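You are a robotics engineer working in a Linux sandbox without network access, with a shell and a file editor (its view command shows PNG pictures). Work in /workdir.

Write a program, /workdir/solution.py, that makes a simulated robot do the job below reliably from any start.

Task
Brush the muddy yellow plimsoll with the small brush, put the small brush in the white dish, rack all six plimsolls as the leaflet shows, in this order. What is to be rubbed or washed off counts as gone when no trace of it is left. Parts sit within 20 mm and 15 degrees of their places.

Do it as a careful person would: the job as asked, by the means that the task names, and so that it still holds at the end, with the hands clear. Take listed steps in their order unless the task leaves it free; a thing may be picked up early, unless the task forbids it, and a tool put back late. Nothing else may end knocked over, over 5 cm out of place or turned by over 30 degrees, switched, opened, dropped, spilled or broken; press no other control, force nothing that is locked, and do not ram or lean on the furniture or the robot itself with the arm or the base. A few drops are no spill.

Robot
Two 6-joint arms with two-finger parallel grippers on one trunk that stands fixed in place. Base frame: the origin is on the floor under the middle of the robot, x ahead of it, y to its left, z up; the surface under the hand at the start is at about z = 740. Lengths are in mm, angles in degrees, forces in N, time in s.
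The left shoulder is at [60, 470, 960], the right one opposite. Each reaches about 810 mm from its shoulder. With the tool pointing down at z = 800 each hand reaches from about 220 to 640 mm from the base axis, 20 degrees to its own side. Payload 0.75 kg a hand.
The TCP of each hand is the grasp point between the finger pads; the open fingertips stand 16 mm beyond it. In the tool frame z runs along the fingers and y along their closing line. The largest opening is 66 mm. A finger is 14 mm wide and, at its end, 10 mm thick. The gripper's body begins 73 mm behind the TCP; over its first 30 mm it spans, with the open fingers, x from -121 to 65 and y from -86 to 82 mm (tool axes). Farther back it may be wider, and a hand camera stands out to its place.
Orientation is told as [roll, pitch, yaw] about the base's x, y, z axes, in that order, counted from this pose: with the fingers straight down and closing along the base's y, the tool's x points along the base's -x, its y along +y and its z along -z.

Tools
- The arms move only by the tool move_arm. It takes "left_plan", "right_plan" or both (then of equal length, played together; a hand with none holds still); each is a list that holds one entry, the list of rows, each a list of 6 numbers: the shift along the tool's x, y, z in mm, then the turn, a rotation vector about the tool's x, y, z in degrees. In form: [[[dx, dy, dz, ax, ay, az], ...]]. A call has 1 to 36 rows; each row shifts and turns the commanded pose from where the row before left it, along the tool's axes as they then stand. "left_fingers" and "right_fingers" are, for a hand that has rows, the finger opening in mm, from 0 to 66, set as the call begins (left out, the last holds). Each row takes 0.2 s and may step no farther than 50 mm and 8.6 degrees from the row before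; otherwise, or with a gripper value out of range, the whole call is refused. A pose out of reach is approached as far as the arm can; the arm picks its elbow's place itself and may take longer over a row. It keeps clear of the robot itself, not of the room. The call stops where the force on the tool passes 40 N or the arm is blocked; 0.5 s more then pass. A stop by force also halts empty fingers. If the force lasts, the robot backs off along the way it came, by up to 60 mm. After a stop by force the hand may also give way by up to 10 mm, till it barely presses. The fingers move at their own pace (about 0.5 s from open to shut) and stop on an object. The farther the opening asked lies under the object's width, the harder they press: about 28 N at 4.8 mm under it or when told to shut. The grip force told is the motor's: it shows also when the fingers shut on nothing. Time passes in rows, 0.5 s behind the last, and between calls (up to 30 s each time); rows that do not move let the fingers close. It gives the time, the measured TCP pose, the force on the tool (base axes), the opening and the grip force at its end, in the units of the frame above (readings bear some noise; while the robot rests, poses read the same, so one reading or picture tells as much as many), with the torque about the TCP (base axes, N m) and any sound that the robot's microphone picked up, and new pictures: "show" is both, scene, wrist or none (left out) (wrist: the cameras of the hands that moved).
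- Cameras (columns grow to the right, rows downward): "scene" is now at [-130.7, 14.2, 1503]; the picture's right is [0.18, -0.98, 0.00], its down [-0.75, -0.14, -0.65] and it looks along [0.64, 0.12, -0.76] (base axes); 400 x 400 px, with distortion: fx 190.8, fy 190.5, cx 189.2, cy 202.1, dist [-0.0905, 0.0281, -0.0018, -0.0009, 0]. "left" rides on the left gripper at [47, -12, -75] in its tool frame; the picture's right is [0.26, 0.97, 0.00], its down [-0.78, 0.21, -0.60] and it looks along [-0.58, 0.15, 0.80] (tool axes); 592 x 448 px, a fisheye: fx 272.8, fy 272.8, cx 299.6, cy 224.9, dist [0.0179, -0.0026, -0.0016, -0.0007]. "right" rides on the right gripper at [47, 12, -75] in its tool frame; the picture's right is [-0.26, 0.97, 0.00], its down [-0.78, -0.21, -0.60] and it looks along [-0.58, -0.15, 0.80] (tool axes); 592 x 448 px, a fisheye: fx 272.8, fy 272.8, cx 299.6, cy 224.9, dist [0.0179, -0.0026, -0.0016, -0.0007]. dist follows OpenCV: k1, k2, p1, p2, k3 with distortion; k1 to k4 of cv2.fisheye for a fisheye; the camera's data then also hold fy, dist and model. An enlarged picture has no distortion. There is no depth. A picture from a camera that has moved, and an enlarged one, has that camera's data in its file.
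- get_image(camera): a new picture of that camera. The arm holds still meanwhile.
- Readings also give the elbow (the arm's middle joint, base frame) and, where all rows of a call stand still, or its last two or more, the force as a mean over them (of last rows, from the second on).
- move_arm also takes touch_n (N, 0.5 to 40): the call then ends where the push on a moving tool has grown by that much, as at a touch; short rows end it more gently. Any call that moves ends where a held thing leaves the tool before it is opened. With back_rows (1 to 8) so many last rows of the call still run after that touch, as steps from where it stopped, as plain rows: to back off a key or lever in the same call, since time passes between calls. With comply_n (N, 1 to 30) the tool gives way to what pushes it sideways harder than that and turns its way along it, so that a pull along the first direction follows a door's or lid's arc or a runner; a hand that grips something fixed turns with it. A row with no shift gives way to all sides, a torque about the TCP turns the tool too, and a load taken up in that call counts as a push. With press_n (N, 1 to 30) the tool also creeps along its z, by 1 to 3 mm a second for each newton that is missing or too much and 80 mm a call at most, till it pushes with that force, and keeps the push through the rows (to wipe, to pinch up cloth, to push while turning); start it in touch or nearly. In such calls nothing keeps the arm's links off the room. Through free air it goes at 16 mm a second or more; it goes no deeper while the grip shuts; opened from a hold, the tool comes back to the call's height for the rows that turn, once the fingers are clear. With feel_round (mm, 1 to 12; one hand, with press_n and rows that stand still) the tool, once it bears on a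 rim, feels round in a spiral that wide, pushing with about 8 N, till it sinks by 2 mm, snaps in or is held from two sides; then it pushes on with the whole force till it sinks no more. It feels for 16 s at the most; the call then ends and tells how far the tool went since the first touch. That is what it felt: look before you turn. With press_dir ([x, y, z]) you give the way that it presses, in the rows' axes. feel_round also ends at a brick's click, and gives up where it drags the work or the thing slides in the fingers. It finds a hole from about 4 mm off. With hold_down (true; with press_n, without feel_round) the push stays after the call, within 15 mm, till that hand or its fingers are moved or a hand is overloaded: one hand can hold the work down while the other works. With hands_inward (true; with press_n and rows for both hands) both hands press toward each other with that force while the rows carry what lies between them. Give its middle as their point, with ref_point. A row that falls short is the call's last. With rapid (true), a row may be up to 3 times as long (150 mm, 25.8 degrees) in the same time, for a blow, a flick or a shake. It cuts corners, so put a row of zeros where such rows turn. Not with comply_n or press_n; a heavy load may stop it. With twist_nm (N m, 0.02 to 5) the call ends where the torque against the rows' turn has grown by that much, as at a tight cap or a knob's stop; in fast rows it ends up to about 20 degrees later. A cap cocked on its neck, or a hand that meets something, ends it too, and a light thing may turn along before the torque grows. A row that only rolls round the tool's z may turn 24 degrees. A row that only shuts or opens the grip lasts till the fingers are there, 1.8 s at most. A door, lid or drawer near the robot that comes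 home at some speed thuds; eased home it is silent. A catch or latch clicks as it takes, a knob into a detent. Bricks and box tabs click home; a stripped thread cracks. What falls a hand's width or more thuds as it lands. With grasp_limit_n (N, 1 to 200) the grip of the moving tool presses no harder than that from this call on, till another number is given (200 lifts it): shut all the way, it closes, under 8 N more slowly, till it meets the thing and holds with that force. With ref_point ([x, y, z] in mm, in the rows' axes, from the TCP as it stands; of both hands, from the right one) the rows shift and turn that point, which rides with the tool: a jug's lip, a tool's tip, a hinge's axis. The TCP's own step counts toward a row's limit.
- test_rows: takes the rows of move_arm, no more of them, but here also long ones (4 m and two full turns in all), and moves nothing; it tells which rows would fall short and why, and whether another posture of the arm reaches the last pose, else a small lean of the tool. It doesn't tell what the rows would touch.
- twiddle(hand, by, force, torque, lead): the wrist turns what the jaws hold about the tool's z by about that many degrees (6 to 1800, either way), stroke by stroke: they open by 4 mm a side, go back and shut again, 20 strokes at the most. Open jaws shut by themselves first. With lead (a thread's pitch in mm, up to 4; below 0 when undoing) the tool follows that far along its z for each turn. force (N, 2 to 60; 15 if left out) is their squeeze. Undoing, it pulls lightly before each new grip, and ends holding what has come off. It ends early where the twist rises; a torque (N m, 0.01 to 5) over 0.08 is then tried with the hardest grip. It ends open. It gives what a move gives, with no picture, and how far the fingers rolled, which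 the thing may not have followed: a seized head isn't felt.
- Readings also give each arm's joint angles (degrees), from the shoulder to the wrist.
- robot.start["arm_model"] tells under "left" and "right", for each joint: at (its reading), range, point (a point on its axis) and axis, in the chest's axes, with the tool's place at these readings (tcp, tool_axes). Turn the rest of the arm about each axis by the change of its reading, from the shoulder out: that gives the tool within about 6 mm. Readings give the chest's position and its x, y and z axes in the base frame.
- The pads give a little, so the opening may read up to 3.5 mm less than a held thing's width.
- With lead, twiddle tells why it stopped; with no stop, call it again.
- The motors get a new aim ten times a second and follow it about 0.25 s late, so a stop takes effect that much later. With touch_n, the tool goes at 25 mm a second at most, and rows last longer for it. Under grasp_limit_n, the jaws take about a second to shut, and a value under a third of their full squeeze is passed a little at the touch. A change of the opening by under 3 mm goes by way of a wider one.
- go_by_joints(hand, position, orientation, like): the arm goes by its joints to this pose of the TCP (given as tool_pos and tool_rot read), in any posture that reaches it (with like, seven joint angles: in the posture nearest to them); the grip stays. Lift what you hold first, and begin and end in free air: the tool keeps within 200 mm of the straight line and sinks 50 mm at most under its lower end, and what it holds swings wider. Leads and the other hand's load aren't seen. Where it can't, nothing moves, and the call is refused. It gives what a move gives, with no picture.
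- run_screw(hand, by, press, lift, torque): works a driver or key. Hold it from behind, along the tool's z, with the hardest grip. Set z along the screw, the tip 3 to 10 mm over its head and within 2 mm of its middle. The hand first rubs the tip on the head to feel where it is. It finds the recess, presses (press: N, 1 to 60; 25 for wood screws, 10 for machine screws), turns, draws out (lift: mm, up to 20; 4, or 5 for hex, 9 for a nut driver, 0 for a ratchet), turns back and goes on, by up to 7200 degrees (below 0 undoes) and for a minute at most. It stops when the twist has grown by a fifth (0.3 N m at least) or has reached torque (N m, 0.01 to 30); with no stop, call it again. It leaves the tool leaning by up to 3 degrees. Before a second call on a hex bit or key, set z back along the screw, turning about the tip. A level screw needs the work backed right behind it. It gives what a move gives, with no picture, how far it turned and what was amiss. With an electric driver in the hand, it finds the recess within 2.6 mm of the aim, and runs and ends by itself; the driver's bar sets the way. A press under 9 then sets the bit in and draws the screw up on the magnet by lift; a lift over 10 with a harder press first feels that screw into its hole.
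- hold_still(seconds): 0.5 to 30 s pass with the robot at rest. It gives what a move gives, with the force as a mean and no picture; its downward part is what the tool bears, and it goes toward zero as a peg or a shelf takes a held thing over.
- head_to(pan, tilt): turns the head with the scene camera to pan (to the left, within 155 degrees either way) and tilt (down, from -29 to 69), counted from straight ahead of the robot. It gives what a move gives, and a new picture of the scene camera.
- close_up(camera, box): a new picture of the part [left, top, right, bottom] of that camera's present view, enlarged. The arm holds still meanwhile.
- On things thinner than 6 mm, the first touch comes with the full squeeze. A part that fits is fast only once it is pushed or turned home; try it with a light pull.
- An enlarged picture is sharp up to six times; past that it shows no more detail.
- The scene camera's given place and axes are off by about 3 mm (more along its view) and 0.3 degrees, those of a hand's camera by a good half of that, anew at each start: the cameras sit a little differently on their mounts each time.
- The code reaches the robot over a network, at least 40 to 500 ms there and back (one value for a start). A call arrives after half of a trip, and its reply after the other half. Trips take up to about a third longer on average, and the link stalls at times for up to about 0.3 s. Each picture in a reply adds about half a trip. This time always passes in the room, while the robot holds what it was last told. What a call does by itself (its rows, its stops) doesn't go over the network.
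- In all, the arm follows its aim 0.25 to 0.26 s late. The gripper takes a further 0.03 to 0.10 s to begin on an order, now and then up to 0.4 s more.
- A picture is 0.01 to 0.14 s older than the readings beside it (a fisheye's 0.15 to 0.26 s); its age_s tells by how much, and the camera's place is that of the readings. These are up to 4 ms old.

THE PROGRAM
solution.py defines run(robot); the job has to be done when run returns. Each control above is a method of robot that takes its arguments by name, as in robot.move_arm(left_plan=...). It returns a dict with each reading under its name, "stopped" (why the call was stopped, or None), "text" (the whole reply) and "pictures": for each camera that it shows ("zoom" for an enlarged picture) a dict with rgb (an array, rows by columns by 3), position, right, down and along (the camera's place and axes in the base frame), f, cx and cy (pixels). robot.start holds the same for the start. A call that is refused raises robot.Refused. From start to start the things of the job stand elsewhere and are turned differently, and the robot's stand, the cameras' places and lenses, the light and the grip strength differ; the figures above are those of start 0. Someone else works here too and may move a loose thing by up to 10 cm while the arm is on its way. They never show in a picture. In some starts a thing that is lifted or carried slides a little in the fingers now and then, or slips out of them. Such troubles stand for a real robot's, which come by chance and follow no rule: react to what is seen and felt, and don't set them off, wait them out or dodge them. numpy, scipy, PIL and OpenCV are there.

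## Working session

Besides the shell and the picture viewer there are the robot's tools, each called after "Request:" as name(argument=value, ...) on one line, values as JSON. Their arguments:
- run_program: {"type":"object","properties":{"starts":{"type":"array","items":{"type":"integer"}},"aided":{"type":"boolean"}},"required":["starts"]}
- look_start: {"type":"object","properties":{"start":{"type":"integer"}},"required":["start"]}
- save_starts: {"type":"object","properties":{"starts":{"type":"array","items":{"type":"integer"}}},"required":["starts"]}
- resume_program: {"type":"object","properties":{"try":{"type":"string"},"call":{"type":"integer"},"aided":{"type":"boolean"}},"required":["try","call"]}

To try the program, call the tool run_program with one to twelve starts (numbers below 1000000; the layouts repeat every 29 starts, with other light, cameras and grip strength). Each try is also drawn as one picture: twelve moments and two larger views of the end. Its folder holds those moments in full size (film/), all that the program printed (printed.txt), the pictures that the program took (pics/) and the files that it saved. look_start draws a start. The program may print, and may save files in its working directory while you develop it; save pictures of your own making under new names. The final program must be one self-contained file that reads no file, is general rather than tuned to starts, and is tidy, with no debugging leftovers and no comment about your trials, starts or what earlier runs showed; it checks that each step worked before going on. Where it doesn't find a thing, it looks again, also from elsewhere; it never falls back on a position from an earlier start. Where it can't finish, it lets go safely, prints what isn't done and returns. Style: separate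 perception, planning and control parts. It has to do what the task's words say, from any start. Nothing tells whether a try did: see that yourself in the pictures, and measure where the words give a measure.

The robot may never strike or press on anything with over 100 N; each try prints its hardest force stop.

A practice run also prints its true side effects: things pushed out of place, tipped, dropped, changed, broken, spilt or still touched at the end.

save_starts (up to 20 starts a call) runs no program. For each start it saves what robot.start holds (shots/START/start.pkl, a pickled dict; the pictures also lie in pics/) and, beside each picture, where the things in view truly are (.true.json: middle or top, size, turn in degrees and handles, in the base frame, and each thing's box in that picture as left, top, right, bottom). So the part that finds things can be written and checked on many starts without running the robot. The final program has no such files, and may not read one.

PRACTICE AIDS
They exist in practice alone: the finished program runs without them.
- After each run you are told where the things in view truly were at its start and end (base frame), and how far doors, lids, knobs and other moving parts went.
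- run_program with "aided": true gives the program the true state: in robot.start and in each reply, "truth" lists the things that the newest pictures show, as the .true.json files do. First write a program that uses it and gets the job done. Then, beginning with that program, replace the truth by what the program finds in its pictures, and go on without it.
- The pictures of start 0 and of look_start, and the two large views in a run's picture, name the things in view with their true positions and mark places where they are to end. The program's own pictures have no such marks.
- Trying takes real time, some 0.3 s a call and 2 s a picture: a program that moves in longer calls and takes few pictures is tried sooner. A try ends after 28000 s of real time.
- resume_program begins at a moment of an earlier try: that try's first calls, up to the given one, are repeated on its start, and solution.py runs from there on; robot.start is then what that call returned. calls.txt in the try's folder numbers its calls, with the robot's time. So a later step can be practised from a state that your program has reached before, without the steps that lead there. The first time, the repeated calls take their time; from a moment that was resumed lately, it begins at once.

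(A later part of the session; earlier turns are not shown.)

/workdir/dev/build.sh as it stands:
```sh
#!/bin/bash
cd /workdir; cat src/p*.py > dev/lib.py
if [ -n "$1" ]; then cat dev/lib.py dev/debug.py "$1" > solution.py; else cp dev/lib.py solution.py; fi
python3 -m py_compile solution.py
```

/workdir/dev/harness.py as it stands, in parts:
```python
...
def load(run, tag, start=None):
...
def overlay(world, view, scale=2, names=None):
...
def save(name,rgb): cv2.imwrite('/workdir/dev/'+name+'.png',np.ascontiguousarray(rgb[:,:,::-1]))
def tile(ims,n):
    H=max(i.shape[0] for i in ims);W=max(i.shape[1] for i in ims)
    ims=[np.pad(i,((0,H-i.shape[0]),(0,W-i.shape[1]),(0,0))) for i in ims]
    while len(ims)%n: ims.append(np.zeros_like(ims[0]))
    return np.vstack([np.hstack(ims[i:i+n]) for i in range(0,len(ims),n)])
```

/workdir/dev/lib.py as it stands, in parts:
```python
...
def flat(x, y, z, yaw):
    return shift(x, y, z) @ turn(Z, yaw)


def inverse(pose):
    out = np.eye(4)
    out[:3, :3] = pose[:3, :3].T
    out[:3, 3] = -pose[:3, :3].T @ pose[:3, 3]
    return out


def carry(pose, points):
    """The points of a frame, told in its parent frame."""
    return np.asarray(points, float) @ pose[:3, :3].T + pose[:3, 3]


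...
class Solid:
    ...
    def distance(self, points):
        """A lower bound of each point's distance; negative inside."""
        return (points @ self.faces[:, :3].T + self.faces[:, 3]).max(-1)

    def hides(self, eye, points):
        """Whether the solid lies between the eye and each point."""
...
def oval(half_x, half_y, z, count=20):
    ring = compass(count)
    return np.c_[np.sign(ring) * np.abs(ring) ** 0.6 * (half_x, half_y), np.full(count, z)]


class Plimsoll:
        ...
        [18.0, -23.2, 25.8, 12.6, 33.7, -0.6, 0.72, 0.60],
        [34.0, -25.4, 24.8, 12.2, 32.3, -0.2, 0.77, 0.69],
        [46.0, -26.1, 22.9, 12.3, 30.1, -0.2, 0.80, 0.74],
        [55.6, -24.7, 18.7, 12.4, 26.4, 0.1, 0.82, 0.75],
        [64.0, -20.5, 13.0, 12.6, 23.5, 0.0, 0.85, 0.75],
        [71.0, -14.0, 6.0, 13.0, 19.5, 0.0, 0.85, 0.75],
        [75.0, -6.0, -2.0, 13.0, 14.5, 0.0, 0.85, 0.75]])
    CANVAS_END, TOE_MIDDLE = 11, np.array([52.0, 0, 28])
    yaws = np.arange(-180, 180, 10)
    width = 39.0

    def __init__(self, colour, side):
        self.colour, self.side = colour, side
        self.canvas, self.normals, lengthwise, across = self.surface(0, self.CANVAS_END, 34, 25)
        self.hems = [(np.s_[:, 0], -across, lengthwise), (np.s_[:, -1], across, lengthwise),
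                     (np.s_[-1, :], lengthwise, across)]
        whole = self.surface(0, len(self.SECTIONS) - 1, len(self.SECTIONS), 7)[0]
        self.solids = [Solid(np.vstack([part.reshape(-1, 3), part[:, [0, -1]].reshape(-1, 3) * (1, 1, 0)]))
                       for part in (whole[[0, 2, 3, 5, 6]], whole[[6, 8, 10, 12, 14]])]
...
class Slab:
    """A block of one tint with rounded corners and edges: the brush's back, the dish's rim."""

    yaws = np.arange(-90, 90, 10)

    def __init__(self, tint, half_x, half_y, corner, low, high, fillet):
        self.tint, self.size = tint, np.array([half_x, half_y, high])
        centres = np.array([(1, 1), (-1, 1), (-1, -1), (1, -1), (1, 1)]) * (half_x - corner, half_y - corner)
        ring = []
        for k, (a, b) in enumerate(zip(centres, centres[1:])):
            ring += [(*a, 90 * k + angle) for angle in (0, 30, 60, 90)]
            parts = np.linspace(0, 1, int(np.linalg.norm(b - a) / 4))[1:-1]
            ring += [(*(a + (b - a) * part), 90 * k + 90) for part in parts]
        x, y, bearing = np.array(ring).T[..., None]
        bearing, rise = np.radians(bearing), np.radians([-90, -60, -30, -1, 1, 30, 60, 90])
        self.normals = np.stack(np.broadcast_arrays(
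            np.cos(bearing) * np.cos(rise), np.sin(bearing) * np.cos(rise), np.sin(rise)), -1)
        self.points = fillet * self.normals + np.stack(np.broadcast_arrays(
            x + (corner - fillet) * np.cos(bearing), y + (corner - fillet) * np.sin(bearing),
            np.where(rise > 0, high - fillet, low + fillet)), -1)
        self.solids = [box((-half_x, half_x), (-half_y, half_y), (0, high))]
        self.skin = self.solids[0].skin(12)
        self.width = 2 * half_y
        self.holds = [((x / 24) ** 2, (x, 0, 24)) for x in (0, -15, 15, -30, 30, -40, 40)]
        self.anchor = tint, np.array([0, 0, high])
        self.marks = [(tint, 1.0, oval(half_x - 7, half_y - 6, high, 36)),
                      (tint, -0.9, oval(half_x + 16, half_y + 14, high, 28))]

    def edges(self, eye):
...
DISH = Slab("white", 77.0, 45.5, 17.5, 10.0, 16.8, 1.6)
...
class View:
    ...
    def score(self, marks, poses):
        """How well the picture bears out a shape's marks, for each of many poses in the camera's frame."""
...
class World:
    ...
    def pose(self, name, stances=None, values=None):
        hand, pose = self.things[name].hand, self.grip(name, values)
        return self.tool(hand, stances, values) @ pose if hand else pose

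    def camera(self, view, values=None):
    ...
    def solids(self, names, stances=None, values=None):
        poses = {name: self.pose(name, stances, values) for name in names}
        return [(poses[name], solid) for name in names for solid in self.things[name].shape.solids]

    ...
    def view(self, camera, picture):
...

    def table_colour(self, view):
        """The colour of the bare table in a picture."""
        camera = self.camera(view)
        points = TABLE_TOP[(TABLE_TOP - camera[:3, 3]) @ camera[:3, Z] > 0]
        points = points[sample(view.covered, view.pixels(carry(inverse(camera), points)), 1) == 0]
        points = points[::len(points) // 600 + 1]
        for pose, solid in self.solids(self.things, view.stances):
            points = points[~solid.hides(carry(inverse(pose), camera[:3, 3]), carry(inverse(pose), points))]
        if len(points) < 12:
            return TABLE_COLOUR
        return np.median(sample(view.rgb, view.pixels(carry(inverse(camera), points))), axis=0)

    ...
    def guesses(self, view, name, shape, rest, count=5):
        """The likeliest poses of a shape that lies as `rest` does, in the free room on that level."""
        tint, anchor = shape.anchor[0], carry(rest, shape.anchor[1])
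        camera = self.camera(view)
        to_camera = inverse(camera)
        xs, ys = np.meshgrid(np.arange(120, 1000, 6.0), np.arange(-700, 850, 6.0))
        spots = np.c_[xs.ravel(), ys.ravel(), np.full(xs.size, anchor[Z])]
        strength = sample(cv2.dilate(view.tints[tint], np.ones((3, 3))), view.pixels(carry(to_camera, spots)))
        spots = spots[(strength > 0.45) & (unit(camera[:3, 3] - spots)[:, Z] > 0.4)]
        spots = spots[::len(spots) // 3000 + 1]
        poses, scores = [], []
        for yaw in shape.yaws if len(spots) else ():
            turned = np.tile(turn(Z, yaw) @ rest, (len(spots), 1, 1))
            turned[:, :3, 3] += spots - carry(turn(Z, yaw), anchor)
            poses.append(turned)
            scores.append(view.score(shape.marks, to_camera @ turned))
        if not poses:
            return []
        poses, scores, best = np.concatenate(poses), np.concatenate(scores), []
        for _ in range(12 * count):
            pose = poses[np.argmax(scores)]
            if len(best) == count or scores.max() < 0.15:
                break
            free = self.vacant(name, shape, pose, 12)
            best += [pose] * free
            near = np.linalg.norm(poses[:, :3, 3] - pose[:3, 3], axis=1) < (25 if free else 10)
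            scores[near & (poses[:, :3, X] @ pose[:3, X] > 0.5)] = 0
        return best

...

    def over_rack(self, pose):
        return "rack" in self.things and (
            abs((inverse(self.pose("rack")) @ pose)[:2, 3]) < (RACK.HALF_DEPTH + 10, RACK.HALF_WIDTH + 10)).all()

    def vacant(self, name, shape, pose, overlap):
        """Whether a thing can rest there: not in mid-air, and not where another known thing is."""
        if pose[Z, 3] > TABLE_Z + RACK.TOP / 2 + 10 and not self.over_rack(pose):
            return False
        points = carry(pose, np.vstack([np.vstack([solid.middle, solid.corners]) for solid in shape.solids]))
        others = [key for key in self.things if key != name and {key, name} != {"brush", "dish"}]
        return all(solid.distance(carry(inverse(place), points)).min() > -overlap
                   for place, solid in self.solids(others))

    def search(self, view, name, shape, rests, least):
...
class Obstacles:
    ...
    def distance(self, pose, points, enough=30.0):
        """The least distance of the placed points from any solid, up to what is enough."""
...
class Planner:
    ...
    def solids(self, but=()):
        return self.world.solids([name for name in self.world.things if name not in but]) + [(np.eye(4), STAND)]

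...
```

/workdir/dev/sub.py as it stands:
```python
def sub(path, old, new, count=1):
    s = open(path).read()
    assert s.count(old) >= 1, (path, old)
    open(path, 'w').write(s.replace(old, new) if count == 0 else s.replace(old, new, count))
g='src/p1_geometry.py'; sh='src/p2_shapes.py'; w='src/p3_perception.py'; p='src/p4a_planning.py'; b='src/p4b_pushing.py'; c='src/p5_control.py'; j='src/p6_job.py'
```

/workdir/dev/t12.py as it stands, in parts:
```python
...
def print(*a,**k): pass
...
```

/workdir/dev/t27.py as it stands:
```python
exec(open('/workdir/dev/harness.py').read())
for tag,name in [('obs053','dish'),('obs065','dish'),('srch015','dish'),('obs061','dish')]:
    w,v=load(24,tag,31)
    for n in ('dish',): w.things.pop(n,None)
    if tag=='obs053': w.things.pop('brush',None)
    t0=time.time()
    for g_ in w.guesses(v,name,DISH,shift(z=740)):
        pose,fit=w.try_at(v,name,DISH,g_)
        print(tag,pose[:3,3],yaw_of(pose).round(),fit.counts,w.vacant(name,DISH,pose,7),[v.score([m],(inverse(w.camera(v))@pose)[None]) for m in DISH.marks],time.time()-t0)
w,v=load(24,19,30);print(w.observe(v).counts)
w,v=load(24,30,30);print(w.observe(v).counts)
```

View /workdir/dev/m.png

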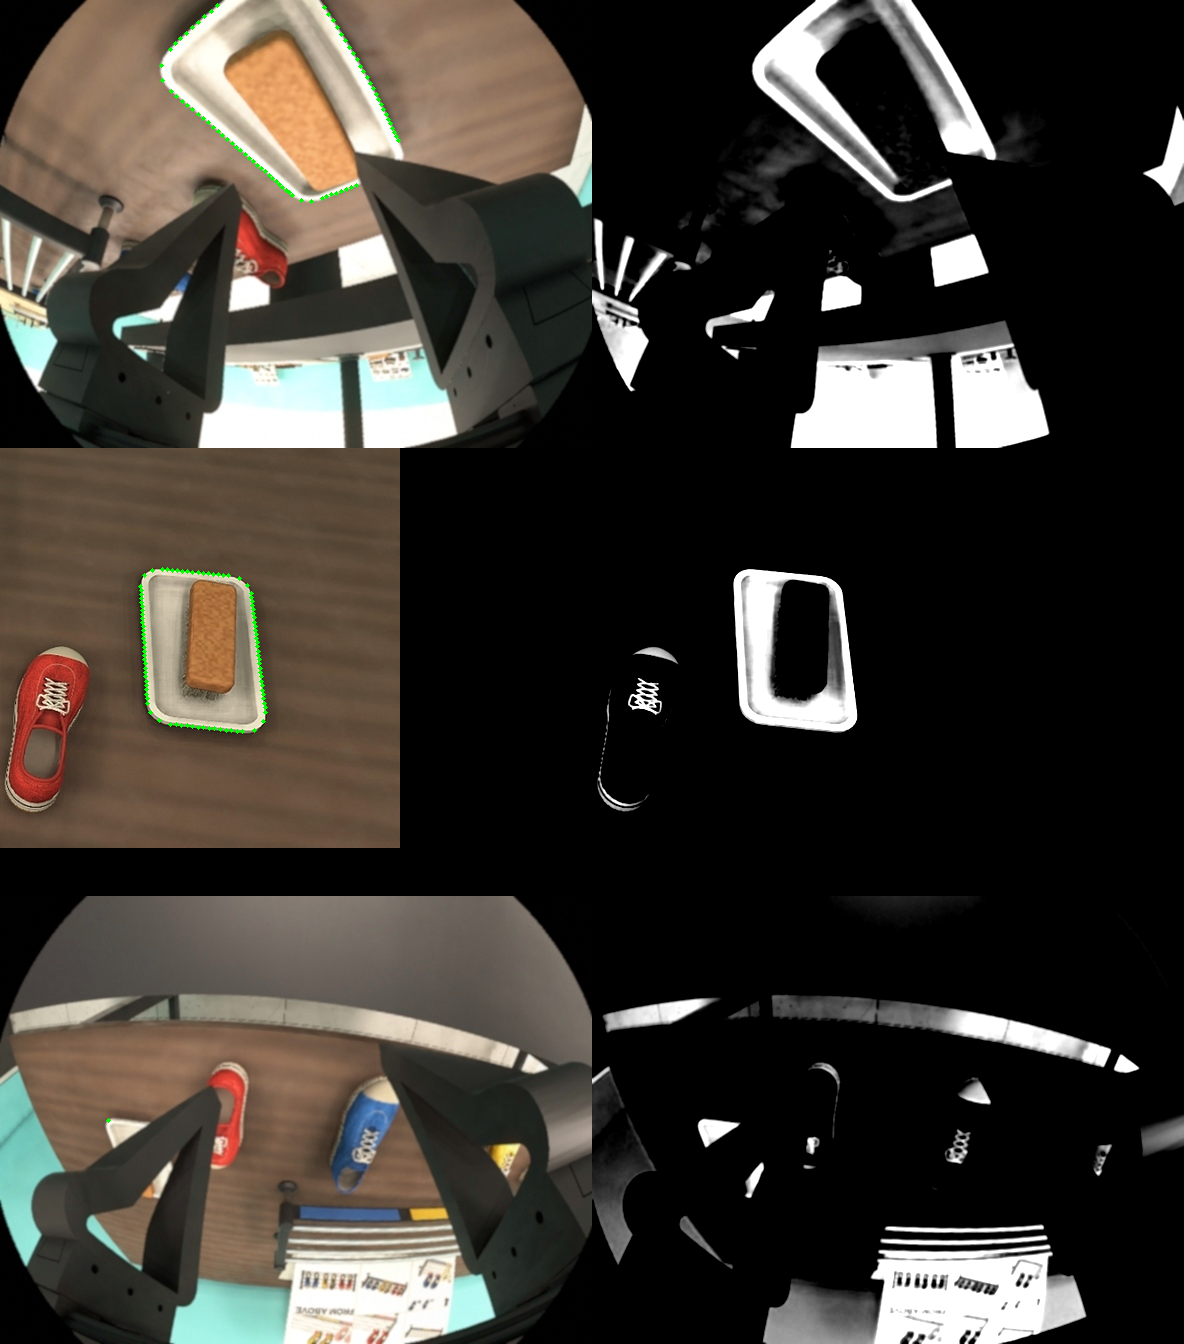

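```bash
cd /workdir; export OMP_NUM_THREADS=1; cp -r src bak/src_ctx6; cat > /tmp/e.py <<'E'
exec(open('dev/sub.py').read())
sub(sh,'''    yaws = np.arange(-90, 90, 10)

    def __init__(self, tint, half_x''','''    yaws = np.arange(-180, 180, 10)

    def __init__(self, tint, half_x''')
sub(sh,'''        self.anchor = tint, np.array([0, 0, high])
        self.marks = [(tint, 1.0, oval(half_x - 7, half_y - 6, high, 36)),
                      (tint, -0.9, oval(half_x + 16, half_y + 14, high, 28))]
''','''        self.anchor = tint, np.array([half_x - 5, 0, high])
        rim, outward = self.points[::3, 4], self.normals[::3, 4]
        self.marks = [(tint, 1.0, rim - 5 * outward), (tint, -0.9, rim + 14 * outward)]
''')
sub(w,'''            scores[near & (poses[:, :3, X] @ pose[:3, X] > 0.5)] = 0''','''            alike = poses[:, :3, X] @ pose[:3, X]
            scores[near & ((abs(alike) if isinstance(shape, Slab) else alike) > 0.5)] = 0''')
E
python3 /tmp/e.py; ./dev/build.sh dev/e0.py; python3 dev/t27.py; cat dev/slips.py; ls runs | wc -l; python3 dev/slips.py 018 019 020 021 022 023 024 | tail -40
```

```text
obs053 [ 427.1 -273.4  740.1] -1.0 {'dish': (75, 75)} True [array([0.8], dtype=float32), array([-0.], dtype=float32)] 0.3083479404449463
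obs053 [ 176.  -226.2  740. ] -24.0 {'dish': (34, 49)} True [array([0.4], dtype=float32), array([-0.], dtype=float32)] 0.39104366302490234
obs053 [ 191.4 -190.8  740. ] -69.0 {'dish': (14, 68)} True [array([0.4], dtype=float32), array([-0.1], dtype=float32)] 0.4746859073638916
obs053 [ 175.6 -225.6  740. ] -24.0 {'dish': (34, 49)} True [array([0.4], dtype=float32), array([-0.], dtype=float32)] 0.5571374893188477
obs053 [ 428.7 -299.9  740. ] 50.0 {'dish': (4, 81)} True [array([0.4], dtype=float32), array([-0.1], dtype=float32)] 0.6419904232025146
obs065 [ 421.7 -280.6  740. ] 160.0 {'dish': (0, 2)} True [array([0.4], dtype=float32), array([0.], dtype=float32)] 0.8875069618225098
obs065 [635.9  40.8 740. ] 96.0 {'dish': (4, 15)} True [array([0.8], dtype=float32), array([-0.4], dtype=float32)] 0.9676399230957031
obs065 [552.   34.4 740. ] 90.0 {'dish': (0, 11)} True [array([0.4], dtype=float32), array([-0.], dtype=float32)] 1.0469579696655273
obs065 [552.  196.8 740. ] 91.0 {'dish': (0, 6)} True [array([0.4], dtype=float32), array([-0.1], dtype=float32)] 1.1259899139404297
obs065 [622.5  10.5 740. ] -177.0 {'dish': (12, 34)} True [array([0.7], dtype=float32), array([-0.3], dtype=float32)] 1.2074227333068848
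srch015 [557.1 134.  740. ] -90.0 {'dish': (10, 22)} True [array([0.7], dtype=float32), array([-0.], dtype=float32)] 1.3967432975769043
srch015 [554.1  26.  740. ] 90.0 {'dish': (29, 49)} True [array([0.7], dtype=float32), array([-0.], dtype=float32)] 1.4406003952026367
srch015 [554.2  56.  740. ] -90.0 {'dish': (29, 49)} True [array([0.7], dtype=float32), array([-0.1], dtype=float32)] 1.486039638519287
srch015 [555.3  98.1 740. ] -92.0 {'dish': (19, 39)} True [array([0.7], dtype=float32), array([-0.1], dtype=float32)] 1.5313196182250977
srch015 [597.  136.6 740. ] -90.0 {'dish': (30, 48)} True [array([0.7], dtype=float32), array([-0.2], dtype=float32)] 1.5774085521697998
obs061 [ 425.  -272.7  740. ] -1.0 {'dish': (94, 94)} True [array([1.], dtype=float32), array([0.], dtype=float32)] 0.20119166374206543
obs061 [ 456.5 -241.2  740. ] -90.0 {'dish': (32, 84)} True [array([0.4], dtype=float32), array([-0.1], dtype=float32)] 0.24922704696655273
obs061 [ 393.9 -240.5  740. ] -91.0 {'dish': (31, 72)} False [array([0.4], dtype=float32), array([-0.1], dtype=float32)] 0.2967820167541504
obs061 [ 455.7 -304.8  740. ] 89.0 {'dish': (31, 84)} True [array([0.4], dtype=float32), array([-0.], dtype=float32)] 0.3448939323425293
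obs061 [ 393.2 -304.1  740. ] 90.0 {'dish': (31, 85)} True [array([0.4], dtype=float32), array([-0.1], dtype=float32)] 0.3944413661956787
{'rack': (1, 13), 'leaflet': (0, 6), 'dish': (33, 33), 'left red plimsoll': (0, 11), 'right red plimsoll': (0, 0), 'left yellow plimsoll': (0, 0), 'right yellow plimsoll': (0, 0), 'left blue plimsoll': (31, 35), 'right blue plimsoll': (0, 0), 'brush': (30, 30)}
{'rack': (0, 6), 'leaflet': (0, 4), 'dish': (34, 34), 'left red plimsoll': (0, 8), 'right red plimsoll': (0, 0), 'left yellow plimsoll': (0, 0), 'right yellow plimsoll': (0, 0), 'left blue plimsoll': (34, 42), 'right blue plimsoll': (0, 0), 'brush': (30, 30)}
import re,glob,sys
for d in sorted(sum((glob.glob(f'/workdir/runs/{a}*') for a in sys.argv[1:]),[])):
    last={};what='';print('==',d.split('/')[-1]);picks=0
    for l in open(d+'/printed.txt'):
        if l.startswith('LEG'): what=' '.join(l.split()[1:2])+' '+l[l.index('grasp'):].strip() if 'grasp' in l else l.strip()
        m=re.match(r'  #(\d+) t(\d+) (\w+) rows (\d+) pos \[(.*?)\].* w ([\d.]+) g ([\d.]+)(.*)',l)
        if m:
            h,wd,g=m[3],float(m[6]),float(m[7])
            if g>10 and h in last and abs(last[h][0]-wd)>.8: print(f'  pick {picks} call {m[1]} ({int(m[1])-last[h][1]} after grip) {h} {what}: {last[h][0]} -> {wd} z {m[5].split(",")[2]}',m[8][:20])
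            if g>10:
                if h not in last: picks+=1
                last[h]=wd,last.get(h,(0,int(m[1])))[1]
            else: last.pop(h,None)
        m=re.search(r'obs (\d+) .* grip \[(.*)\]',l)
        if m:
            v=[float(x) for x in m[2].split()]
            if max(map(abs,v))>6 and not flag: print('    obs',m[1],'grip',v,what[:6])
            flag=max(map(abs,v))>6
        elif l.startswith('LEG'): flag=False
        if l.startswith('NEAR') and 'True' in l: print('   ',l.strip())
    print('  picks',picks)
35
    NEAR obs21 lyp least 0.76 True (366,155,0 y-157 t0) [1.3s]
    obs 35 grip [2.8, -1.4, 6.9, 1.4, -1.3, -0.0] brush 
  picks 1
== 022_start43
    obs 46 grip [2.9, -0.7, 6.7, 0.6, -3.4, 0.3] brush 
  picks 1
== 022_start72
  picks 1
== 023_start12
  pick 2 call 55 (2 after grip) right brush grasp x 30 axis [-0.2  0.  -1. ] [11s]: 35.3 -> 0.0 z  819.7  stopped in row 10 (
    obs 60 grip [4.2, -1.8, -5.1, 0.7, -8.3, -0.3] brush 
    NEAR obs69 brush least 0.80 True (270,-176,27 y22 t4) [1.1s]
    obs 79 grip [0.2, -0.6, -6.1, 0.5, -4.9, 0.7] brush 
    NEAR obs95 lrp least 0.80 True (291,-257,71 y0 t3) [1.1s]
  pick 9 call 297 (3 after grip) left ryp grasp x -25 axis [ 0.  0. -1.] [6s]: 42.4 -> 38.1 z  836.5  
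    NEAR obs109 ryp least 0.68 True (275,125,63 y93 t1) [1.0s]
  pick 13 call 370 (1 after grip) left rbp grasp x -38 axis [ 0.  0. -1.] [7s]: 40.1 -> 31.3 z  836.0  
    NEAR obs133 rbp least 0.62 True (309,432,41 y-23 t12) [1.2s]
  pick 13 call 374 (5 after grip) left rbp grasp x -38 axis [ 0.  0. -1.] [7s]: 30.8 -> 0.1 z  921.2  stopped in row 15 (
  picks 14
== 023_start4
  pick 2 call 55 (1 after grip) right brush grasp x 40 axis [-0.  0. -1.] [11s]: 35.3 -> 0.0 z  823.0  stopped in row 10 (
  picks 4
== 024_start30
    NEAR obs17 brush least 0.71 True (526,-122,-1 y-16 t0) [0.7s]
  pick 3 call 84 (1 after grip) right brush grasp x 30 axis [ 0.  0. -1.] [4s]: 34.9 -> 0.2 z  828.9  stopped in row 10 (
    obs 63 grip [-1.9, 0.4, -6.1, 0.4, -2.5, 1.4] brush 
    obs 68 grip [-1.9, 0.5, -6.2, 0.5, -1.1, 1.0] brush 
    obs 71 grip [-1.8, 0.6, -10.8, 0.6, -0.9, 1.1] brush 
    obs 74 grip [-2.2, 1.0, -10.8, 0.2, -1.4, 1.0] brush 
  pick 12 call 287 (3 after grip) left lbp grasp x -38 axis [ 0.2  0.  -1. ] [0s]: 40.4 -> 39.3 z  897.1  
    NEAR obs116 lbp least 0.62 True (531,68,129 y-1 t3) [0.7s]
  pick 13 call 302 (1 after grip) left rbp grasp x -25 axis [-0.2  0.  -1. ] [3s]: 42.6 -> 0.0 z  834.0  stopped in row 11 (
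  picks 15
== 024_start31
    NEAR obs163 brush least 0.62 True (298,-74,-1 y-1 t0) [0.6s]
  pick 20 call 482 (1 after grip) right brush grasp x 0 axis [-0.  0. -1.] [2s]: 34.9 -> 0.1 z  835.6  
  picks 21
== 024_start38
  picks 8
```

```bash
cd /workdir; export OMP_NUM_THREADS=1; cat > /tmp/e.py <<'E'
exec(open('dev/sub.py').read())
sub(w,'''        spots = spots[::len(spots) // 3000 + 1]
''','''        spots = self.unhidden(view, spots, self.others(name))
        spots = spots[::len(spots) // 2000 + 1]
''')
sub(w,'''        points = points[::len(points) // 600 + 1]
        for pose, solid in self.solids(self.things, view.stances):
            points = points[~solid.hides(carry(inverse(pose), camera[:3, 3]), carry(inverse(pose), points))]
''','''        points = self.unhidden(view, points[::len(points) // 600 + 1], self.things)
''')
sub(w,'''    def table_colour(self, view):''','''    def unhidden(self, view, points, names):
        """Those of the points that none of the named things hides from the camera."""
        eye = self.camera(view)[:3, 3]
        for pose, solid in self.solids(names, view.stances):
            points = points[~solid.hides(carry(inverse(pose), eye), carry(inverse(pose), points))]
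        return points

    def table_colour(self, view):''')
sub(w,'''        others = [key for key in self.things if key != name and {key, name} != {"brush", "dish"}]
        return all(solid.distance(carry(inverse(place), points)).min() > -overlap
                   for place, solid in self.solids(others))
''','''        return all(solid.distance(carry(inverse(place), points)).min() > -overlap
                   for place, solid in self.solids(self.others(name)))
''')
sub(w,'''    def over_rack(self, pose):''','''    def others(self, name):
        """The known things that a thing can't share its room with."""
        return [key for key in self.things if key != name and {key, name} != {"brush", "dish"}]

    def over_rack(self, pose):''')
E
python3 /tmp/e.py; ./dev/build.sh dev/e0.py; python3 dev/t27.py | cut -c1-90; cat dev/t7.py; cat dev/t10.py; cat dev/t12.py; ls runs/017_start3 | head -50 | tr '\n' ' '
```

```text
obs053 [ 427.1 -273.4  740.1] -1.0 {'dish': (75, 75)} True [array([0.8], dtype=float32), a
obs053 [ 176.  -226.2  740. ] -24.0 {'dish': (34, 49)} True [array([0.4], dtype=float32), 
obs053 [ 191.4 -190.8  740. ] -69.0 {'dish': (14, 68)} True [array([0.4], dtype=float32), 
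obs053 [ 175.6 -225.6  740. ] -24.0 {'dish': (34, 49)} True [array([0.4], dtype=float32), 
obs053 [ 428.7 -299.9  740. ] 50.0 {'dish': (4, 81)} True [array([0.4], dtype=float32), ar
obs065 [ 421.7 -280.6  740. ] 160.0 {'dish': (0, 2)} True [array([0.4], dtype=float32), ar
obs065 [688.7  22.6 740. ] 111.0 {'dish': (0, 8)} False [array([0.8], dtype=float32), arra
obs065 [267.2  62.5 740. ] 179.0 {'dish': (14, 24)} True [array([0.3], dtype=float32), arr
obs065 [ 424.9 -255.5  740. ] -170.0 {'dish': (0, 0)} True [array([0.2], dtype=float32), a
obs065 [709.4   4.6 740. ] 122.0 {'dish': (2, 32)} False [array([0.8], dtype=float32), arr
srch015 [625.1  22.1 740. ] -8.0 {'dish': (10, 45)} False [array([0.7], dtype=float32), ar
srch015 [689.8  26.  740. ] 108.0 {'dish': (5, 49)} False [array([0.6], dtype=float32), ar
srch015 [671.3  47.5 740. ] -97.0 {'dish': (21, 50)} False [array([0.7], dtype=float32), a
obs061 [ 425.  -272.7  740. ] -1.0 {'dish': (94, 94)} True [array([1.], dtype=float32), ar
obs061 [ 456.5 -241.2  740. ] -90.0 {'dish': (32, 84)} True [array([0.4], dtype=float32), 
obs061 [ 393.9 -240.5  740. ] -91.0 {'dish': (31, 72)} False [array([0.4], dtype=float32),
obs061 [ 455.7 -304.8  740. ] 89.0 {'dish': (31, 84)} True [array([0.4], dtype=float32), a
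obs061 [ 393.2 -304.1  740. ] 90.0 {'dish': (31, 85)} True [array([0.4], dtype=float32), a
{'rack': (1, 13), 'leaflet': (0, 6), 'dish': (33, 33), 'left red plimsoll': (0, 11), 'righ
{'rack': (0, 6), 'leaflet': (0, 4), 'dish': (34, 34), 'left red plimsoll': (0, 8), 'right 
exec(open('/workdir/dev/harness.py').read())
S=0.42
ims=[]
for s in range(29):
    w,pl=make(s)
    im=np.full((330,460,3),255,np.uint8)
    def px(p): return np.c_[(650-p[:,1])*S,(830-p[:,0])*S].astype(np.int32)
    for n,t in w.things.items():
        col={'red':(220,0,0),'yellow':(200,170,0),'blue':(0,0,220)}.get(getattr(t.shape,'colour',None),(90,90,90))
        if n=='brush': col=(200,100,0)
        for p,so in w.solids([n]):
            h=cv2.convexHull(px(carry(p,so.corners)))
            if n=='brush' or n=='left yellow plimsoll': cv2.fillConvexPoly(im,h,col)
            else: cv2.polylines(im,[h],True,col,1)
        if n in PLIMSOLLS: cv2.circle(im,tuple(px(carry(w.pose(n),[[60,0,0]]))[0]),3,(0,0,0),-1)
    for h in HANDS: cv2.circle(im,tuple(px(SHOULDER[h][None,:3,3])[0]),4,(0,0,0),-1)
    b=inverse(w.pose('rack'))@w.pose('brush')
    cv2.putText(im,f"{s} {b[0,3]:.0f},{b[1,3]:.0f} y{yaw_of(b):.0f} rack yaw {yaw_of(w.pose('rack')):.0f}",(3,14),0,.5,(0,0,0))
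    ims.append(im)
ims+= [ims[0]*0]*1
cv2.imwrite('dev/m.png',np.vstack([np.hstack(ims[i:i+4]) for i in range(0,16,4)])[:,:,::-1])
ims+= [ims[0]*0]*2
cv2.imwrite('dev/m2.png',np.vstack([np.hstack(ims[i:i+4]) for i in range(16,32,4)])[:,:,::-1])
exec(open('/workdir/dev/harness.py').read())
def draw(w,name,p,pose0):
    S=1.6;c=pose0[:2,3]
    im=np.full((400,440,3),255,np.uint8)
    def px(q): return np.c_[220-(q[:,1]-c[1])*S,200-(q[:,0]-c[0])*S].astype(np.int32)
    for n in w.things:
        for q,so in w.solids([n]): cv2.polylines(im,[cv2.convexHull(px(carry(q,so.corners)))],True,(200,100,0) if n==name else (90,90,90),1)
    if p:
        for so in w.things[name].shape.solids: cv2.polylines(im,[cv2.convexHull(px(carry(p.outcome,so.corners)))],True,(0,160,0),1)
        for t,col in ((p.start,(0,0,255)),(p.end,(255,0,255))):
            for f in np.split(carry(t,finger_points(p.opening)),2):
                for h,th in ((31,2),(64,1)):
                    if (f[:,2]<740+h).sum()>2: cv2.polylines(im,[cv2.convexHull(px(f[f[:,2]<740+h]))],True,col,th)
    return im
ims=[]
for a in sys.argv[1:]:
    s=int(a.rstrip('ybm'))
    name={'y':'right yellow plimsoll','b':'right blue plimsoll','m':'left yellow plimsoll'}.get(a[-1],'brush')
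    w,pl=make(s);pose0=w.pose(name)
    for k in range(6):
        c=pl.taking(name,pl.options(name)).min()
        print(s,k,'taking',c)
        if c<3: break
        t0=time.time();pp=PushPlanner(pl,name);t1=time.time();p=pp.plan();print('  times',t1-t0,time.time()-t1,len(pp.attitudes))
        im=draw(w,name,p,pose0);cv2.putText(im,f'{a} {k} '+(f'{p.hand} o{p.opening} z{(p.start[:3,2]).round(2)}' if p else ''),(3,14),0,.45,(0,0,0));ims.append(im)
        if not p: break
        w.put(name,SHAPES[name],p.outcome,w.FOUND)
save('m',tile(ims,4))
exec(open('/workdir/dev/harness.py').read())
M='left yellow plimsoll'
def d(q): return f"({q[0,3]:.0f},{q[1,3]:.0f},{q[2,3]-740:.0f},{yaw_of(q):.0f})"
def room(w,pl,name,log):
    for k in range(6):
        t0=time.time()
        c=pl.taking(name,pl.options(name)).min()
        if c<5: return
        p=PushPlanner(pl,name).plan()
        log.append(f'PUSH({name},{c:.1f},{time.time()-t0:.0f}s)')
        if not p: return
        w.put(name,SHAPES[name],p.outcome,w.FOUND)
def bring(w,pl,name,goals,log):
    for k in range(4):
        room(w,pl,name,log)
        t0=time.time()
        g=goals()
        if not g: log.append('NOGOAL');return
        leg=pl.next_leg(name,g)
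        q=leg.place.where(w);br=leg.place.contact is not None
        log.append(f"{''.join(x[0] for x in name.split())}:{leg.hand[0]}{leg.cost:.1f}"+('' if leg.final else "@"+d(q))+(f'[{time.time()-t0:.0f}s]' if time.time()-t0>3 else '')+(f' x{leg.grasp[0,3]:.0f} c{leg.place.contact:.0f} b{yaw_of(leg.place.pose):.0f} n{len(g)}' if br else ''))
        if not np.isfinite(leg.cost): log.append('FAIL');return
        if br: return leg
        w.put(name,SHAPES[name],q,w.FOUND)
        if leg.final: return leg
    log.append('FAIL')
import builtins;_p=print
def print(*a,**k): pass
for s in map(int,sys.argv[1:]):
    w,pl=make(s);log=[]
    room(w,pl,'brush',log)
    t0=time.time();stop=pl.brushing_stop(M)
    log.append(f"{d(w.pose(M))}STOP{d(stop.where(w)) if stop else '-'}[{time.time()-t0:.0f}s]")
    if stop: bring(w,pl,M,lambda:[stop],log)
    leg=bring(w,pl,'brush',lambda:pl.brushing_places(M),log)
    if leg: w.put('brush',BRUSH,inverse(leg.grasp),w.IN_HAND,leg.hand)
    bring(w,pl,'brush',lambda:[Place('dish',flat(0,0,DISH_FLOOR,a)) for a in (0,180)],log)
    for n,sh in sorted(PLIMSOLLS.items(),key=lambda i:(COLOURS.index(i[1].colour),gap(w.pose('rack')@RACK.place_of(i[1]),w.pose(i[0]))[0])): bring(w,pl,n,lambda:[Place('rack',RACK.place_of(sh))],log)
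    _p(s,*log,flush=True)
calls.txt film.png lags.pkl obs001.jpg obs001.pkl obs002.jpg obs002.pkl obs003.jpg obs003.pkl obs004.jpg obs004.pkl obs005.jpg obs005.pkl obs006.jpg obs006.pkl obs007.jpg obs007.pkl obs008.jpg obs008.pkl obs009.jpg obs009.pkl obs010.jpg obs010.pkl obs011.jpg obs011.pkl obs012.jpg obs012.pkl obs013.jpg obs013.pkl obs014.jpg obs014.pkl obs015.jpg obs015.pkl obs016.jpg obs016.pkl obs017.jpg obs017.pkl obs018.jpg obs018.pkl obs019.jpg obs019.pkl printed.txt solution.py 
```

```bash
cd /workdir; export OMP_NUM_THREADS=1; cat > dev/t29.py <<'E'
exec(open('/workdir/dev/harness.py').read())
w,v=load(24,'srch015',31)
ims=[overlay(w,v,1),np.repeat((v.tints['white']*255).astype(np.uint8)[...,None],3,2)]
save('m',tile(ims,2))
print(v.score(DISH.marks,(inverse(w.camera(v))@flat(425,-273,740,0))[None]),w.vacant('dish',DISH,flat(425,-273,740,0),12))
E
python3 dev/t29.py
```

```text
[0.] True
```

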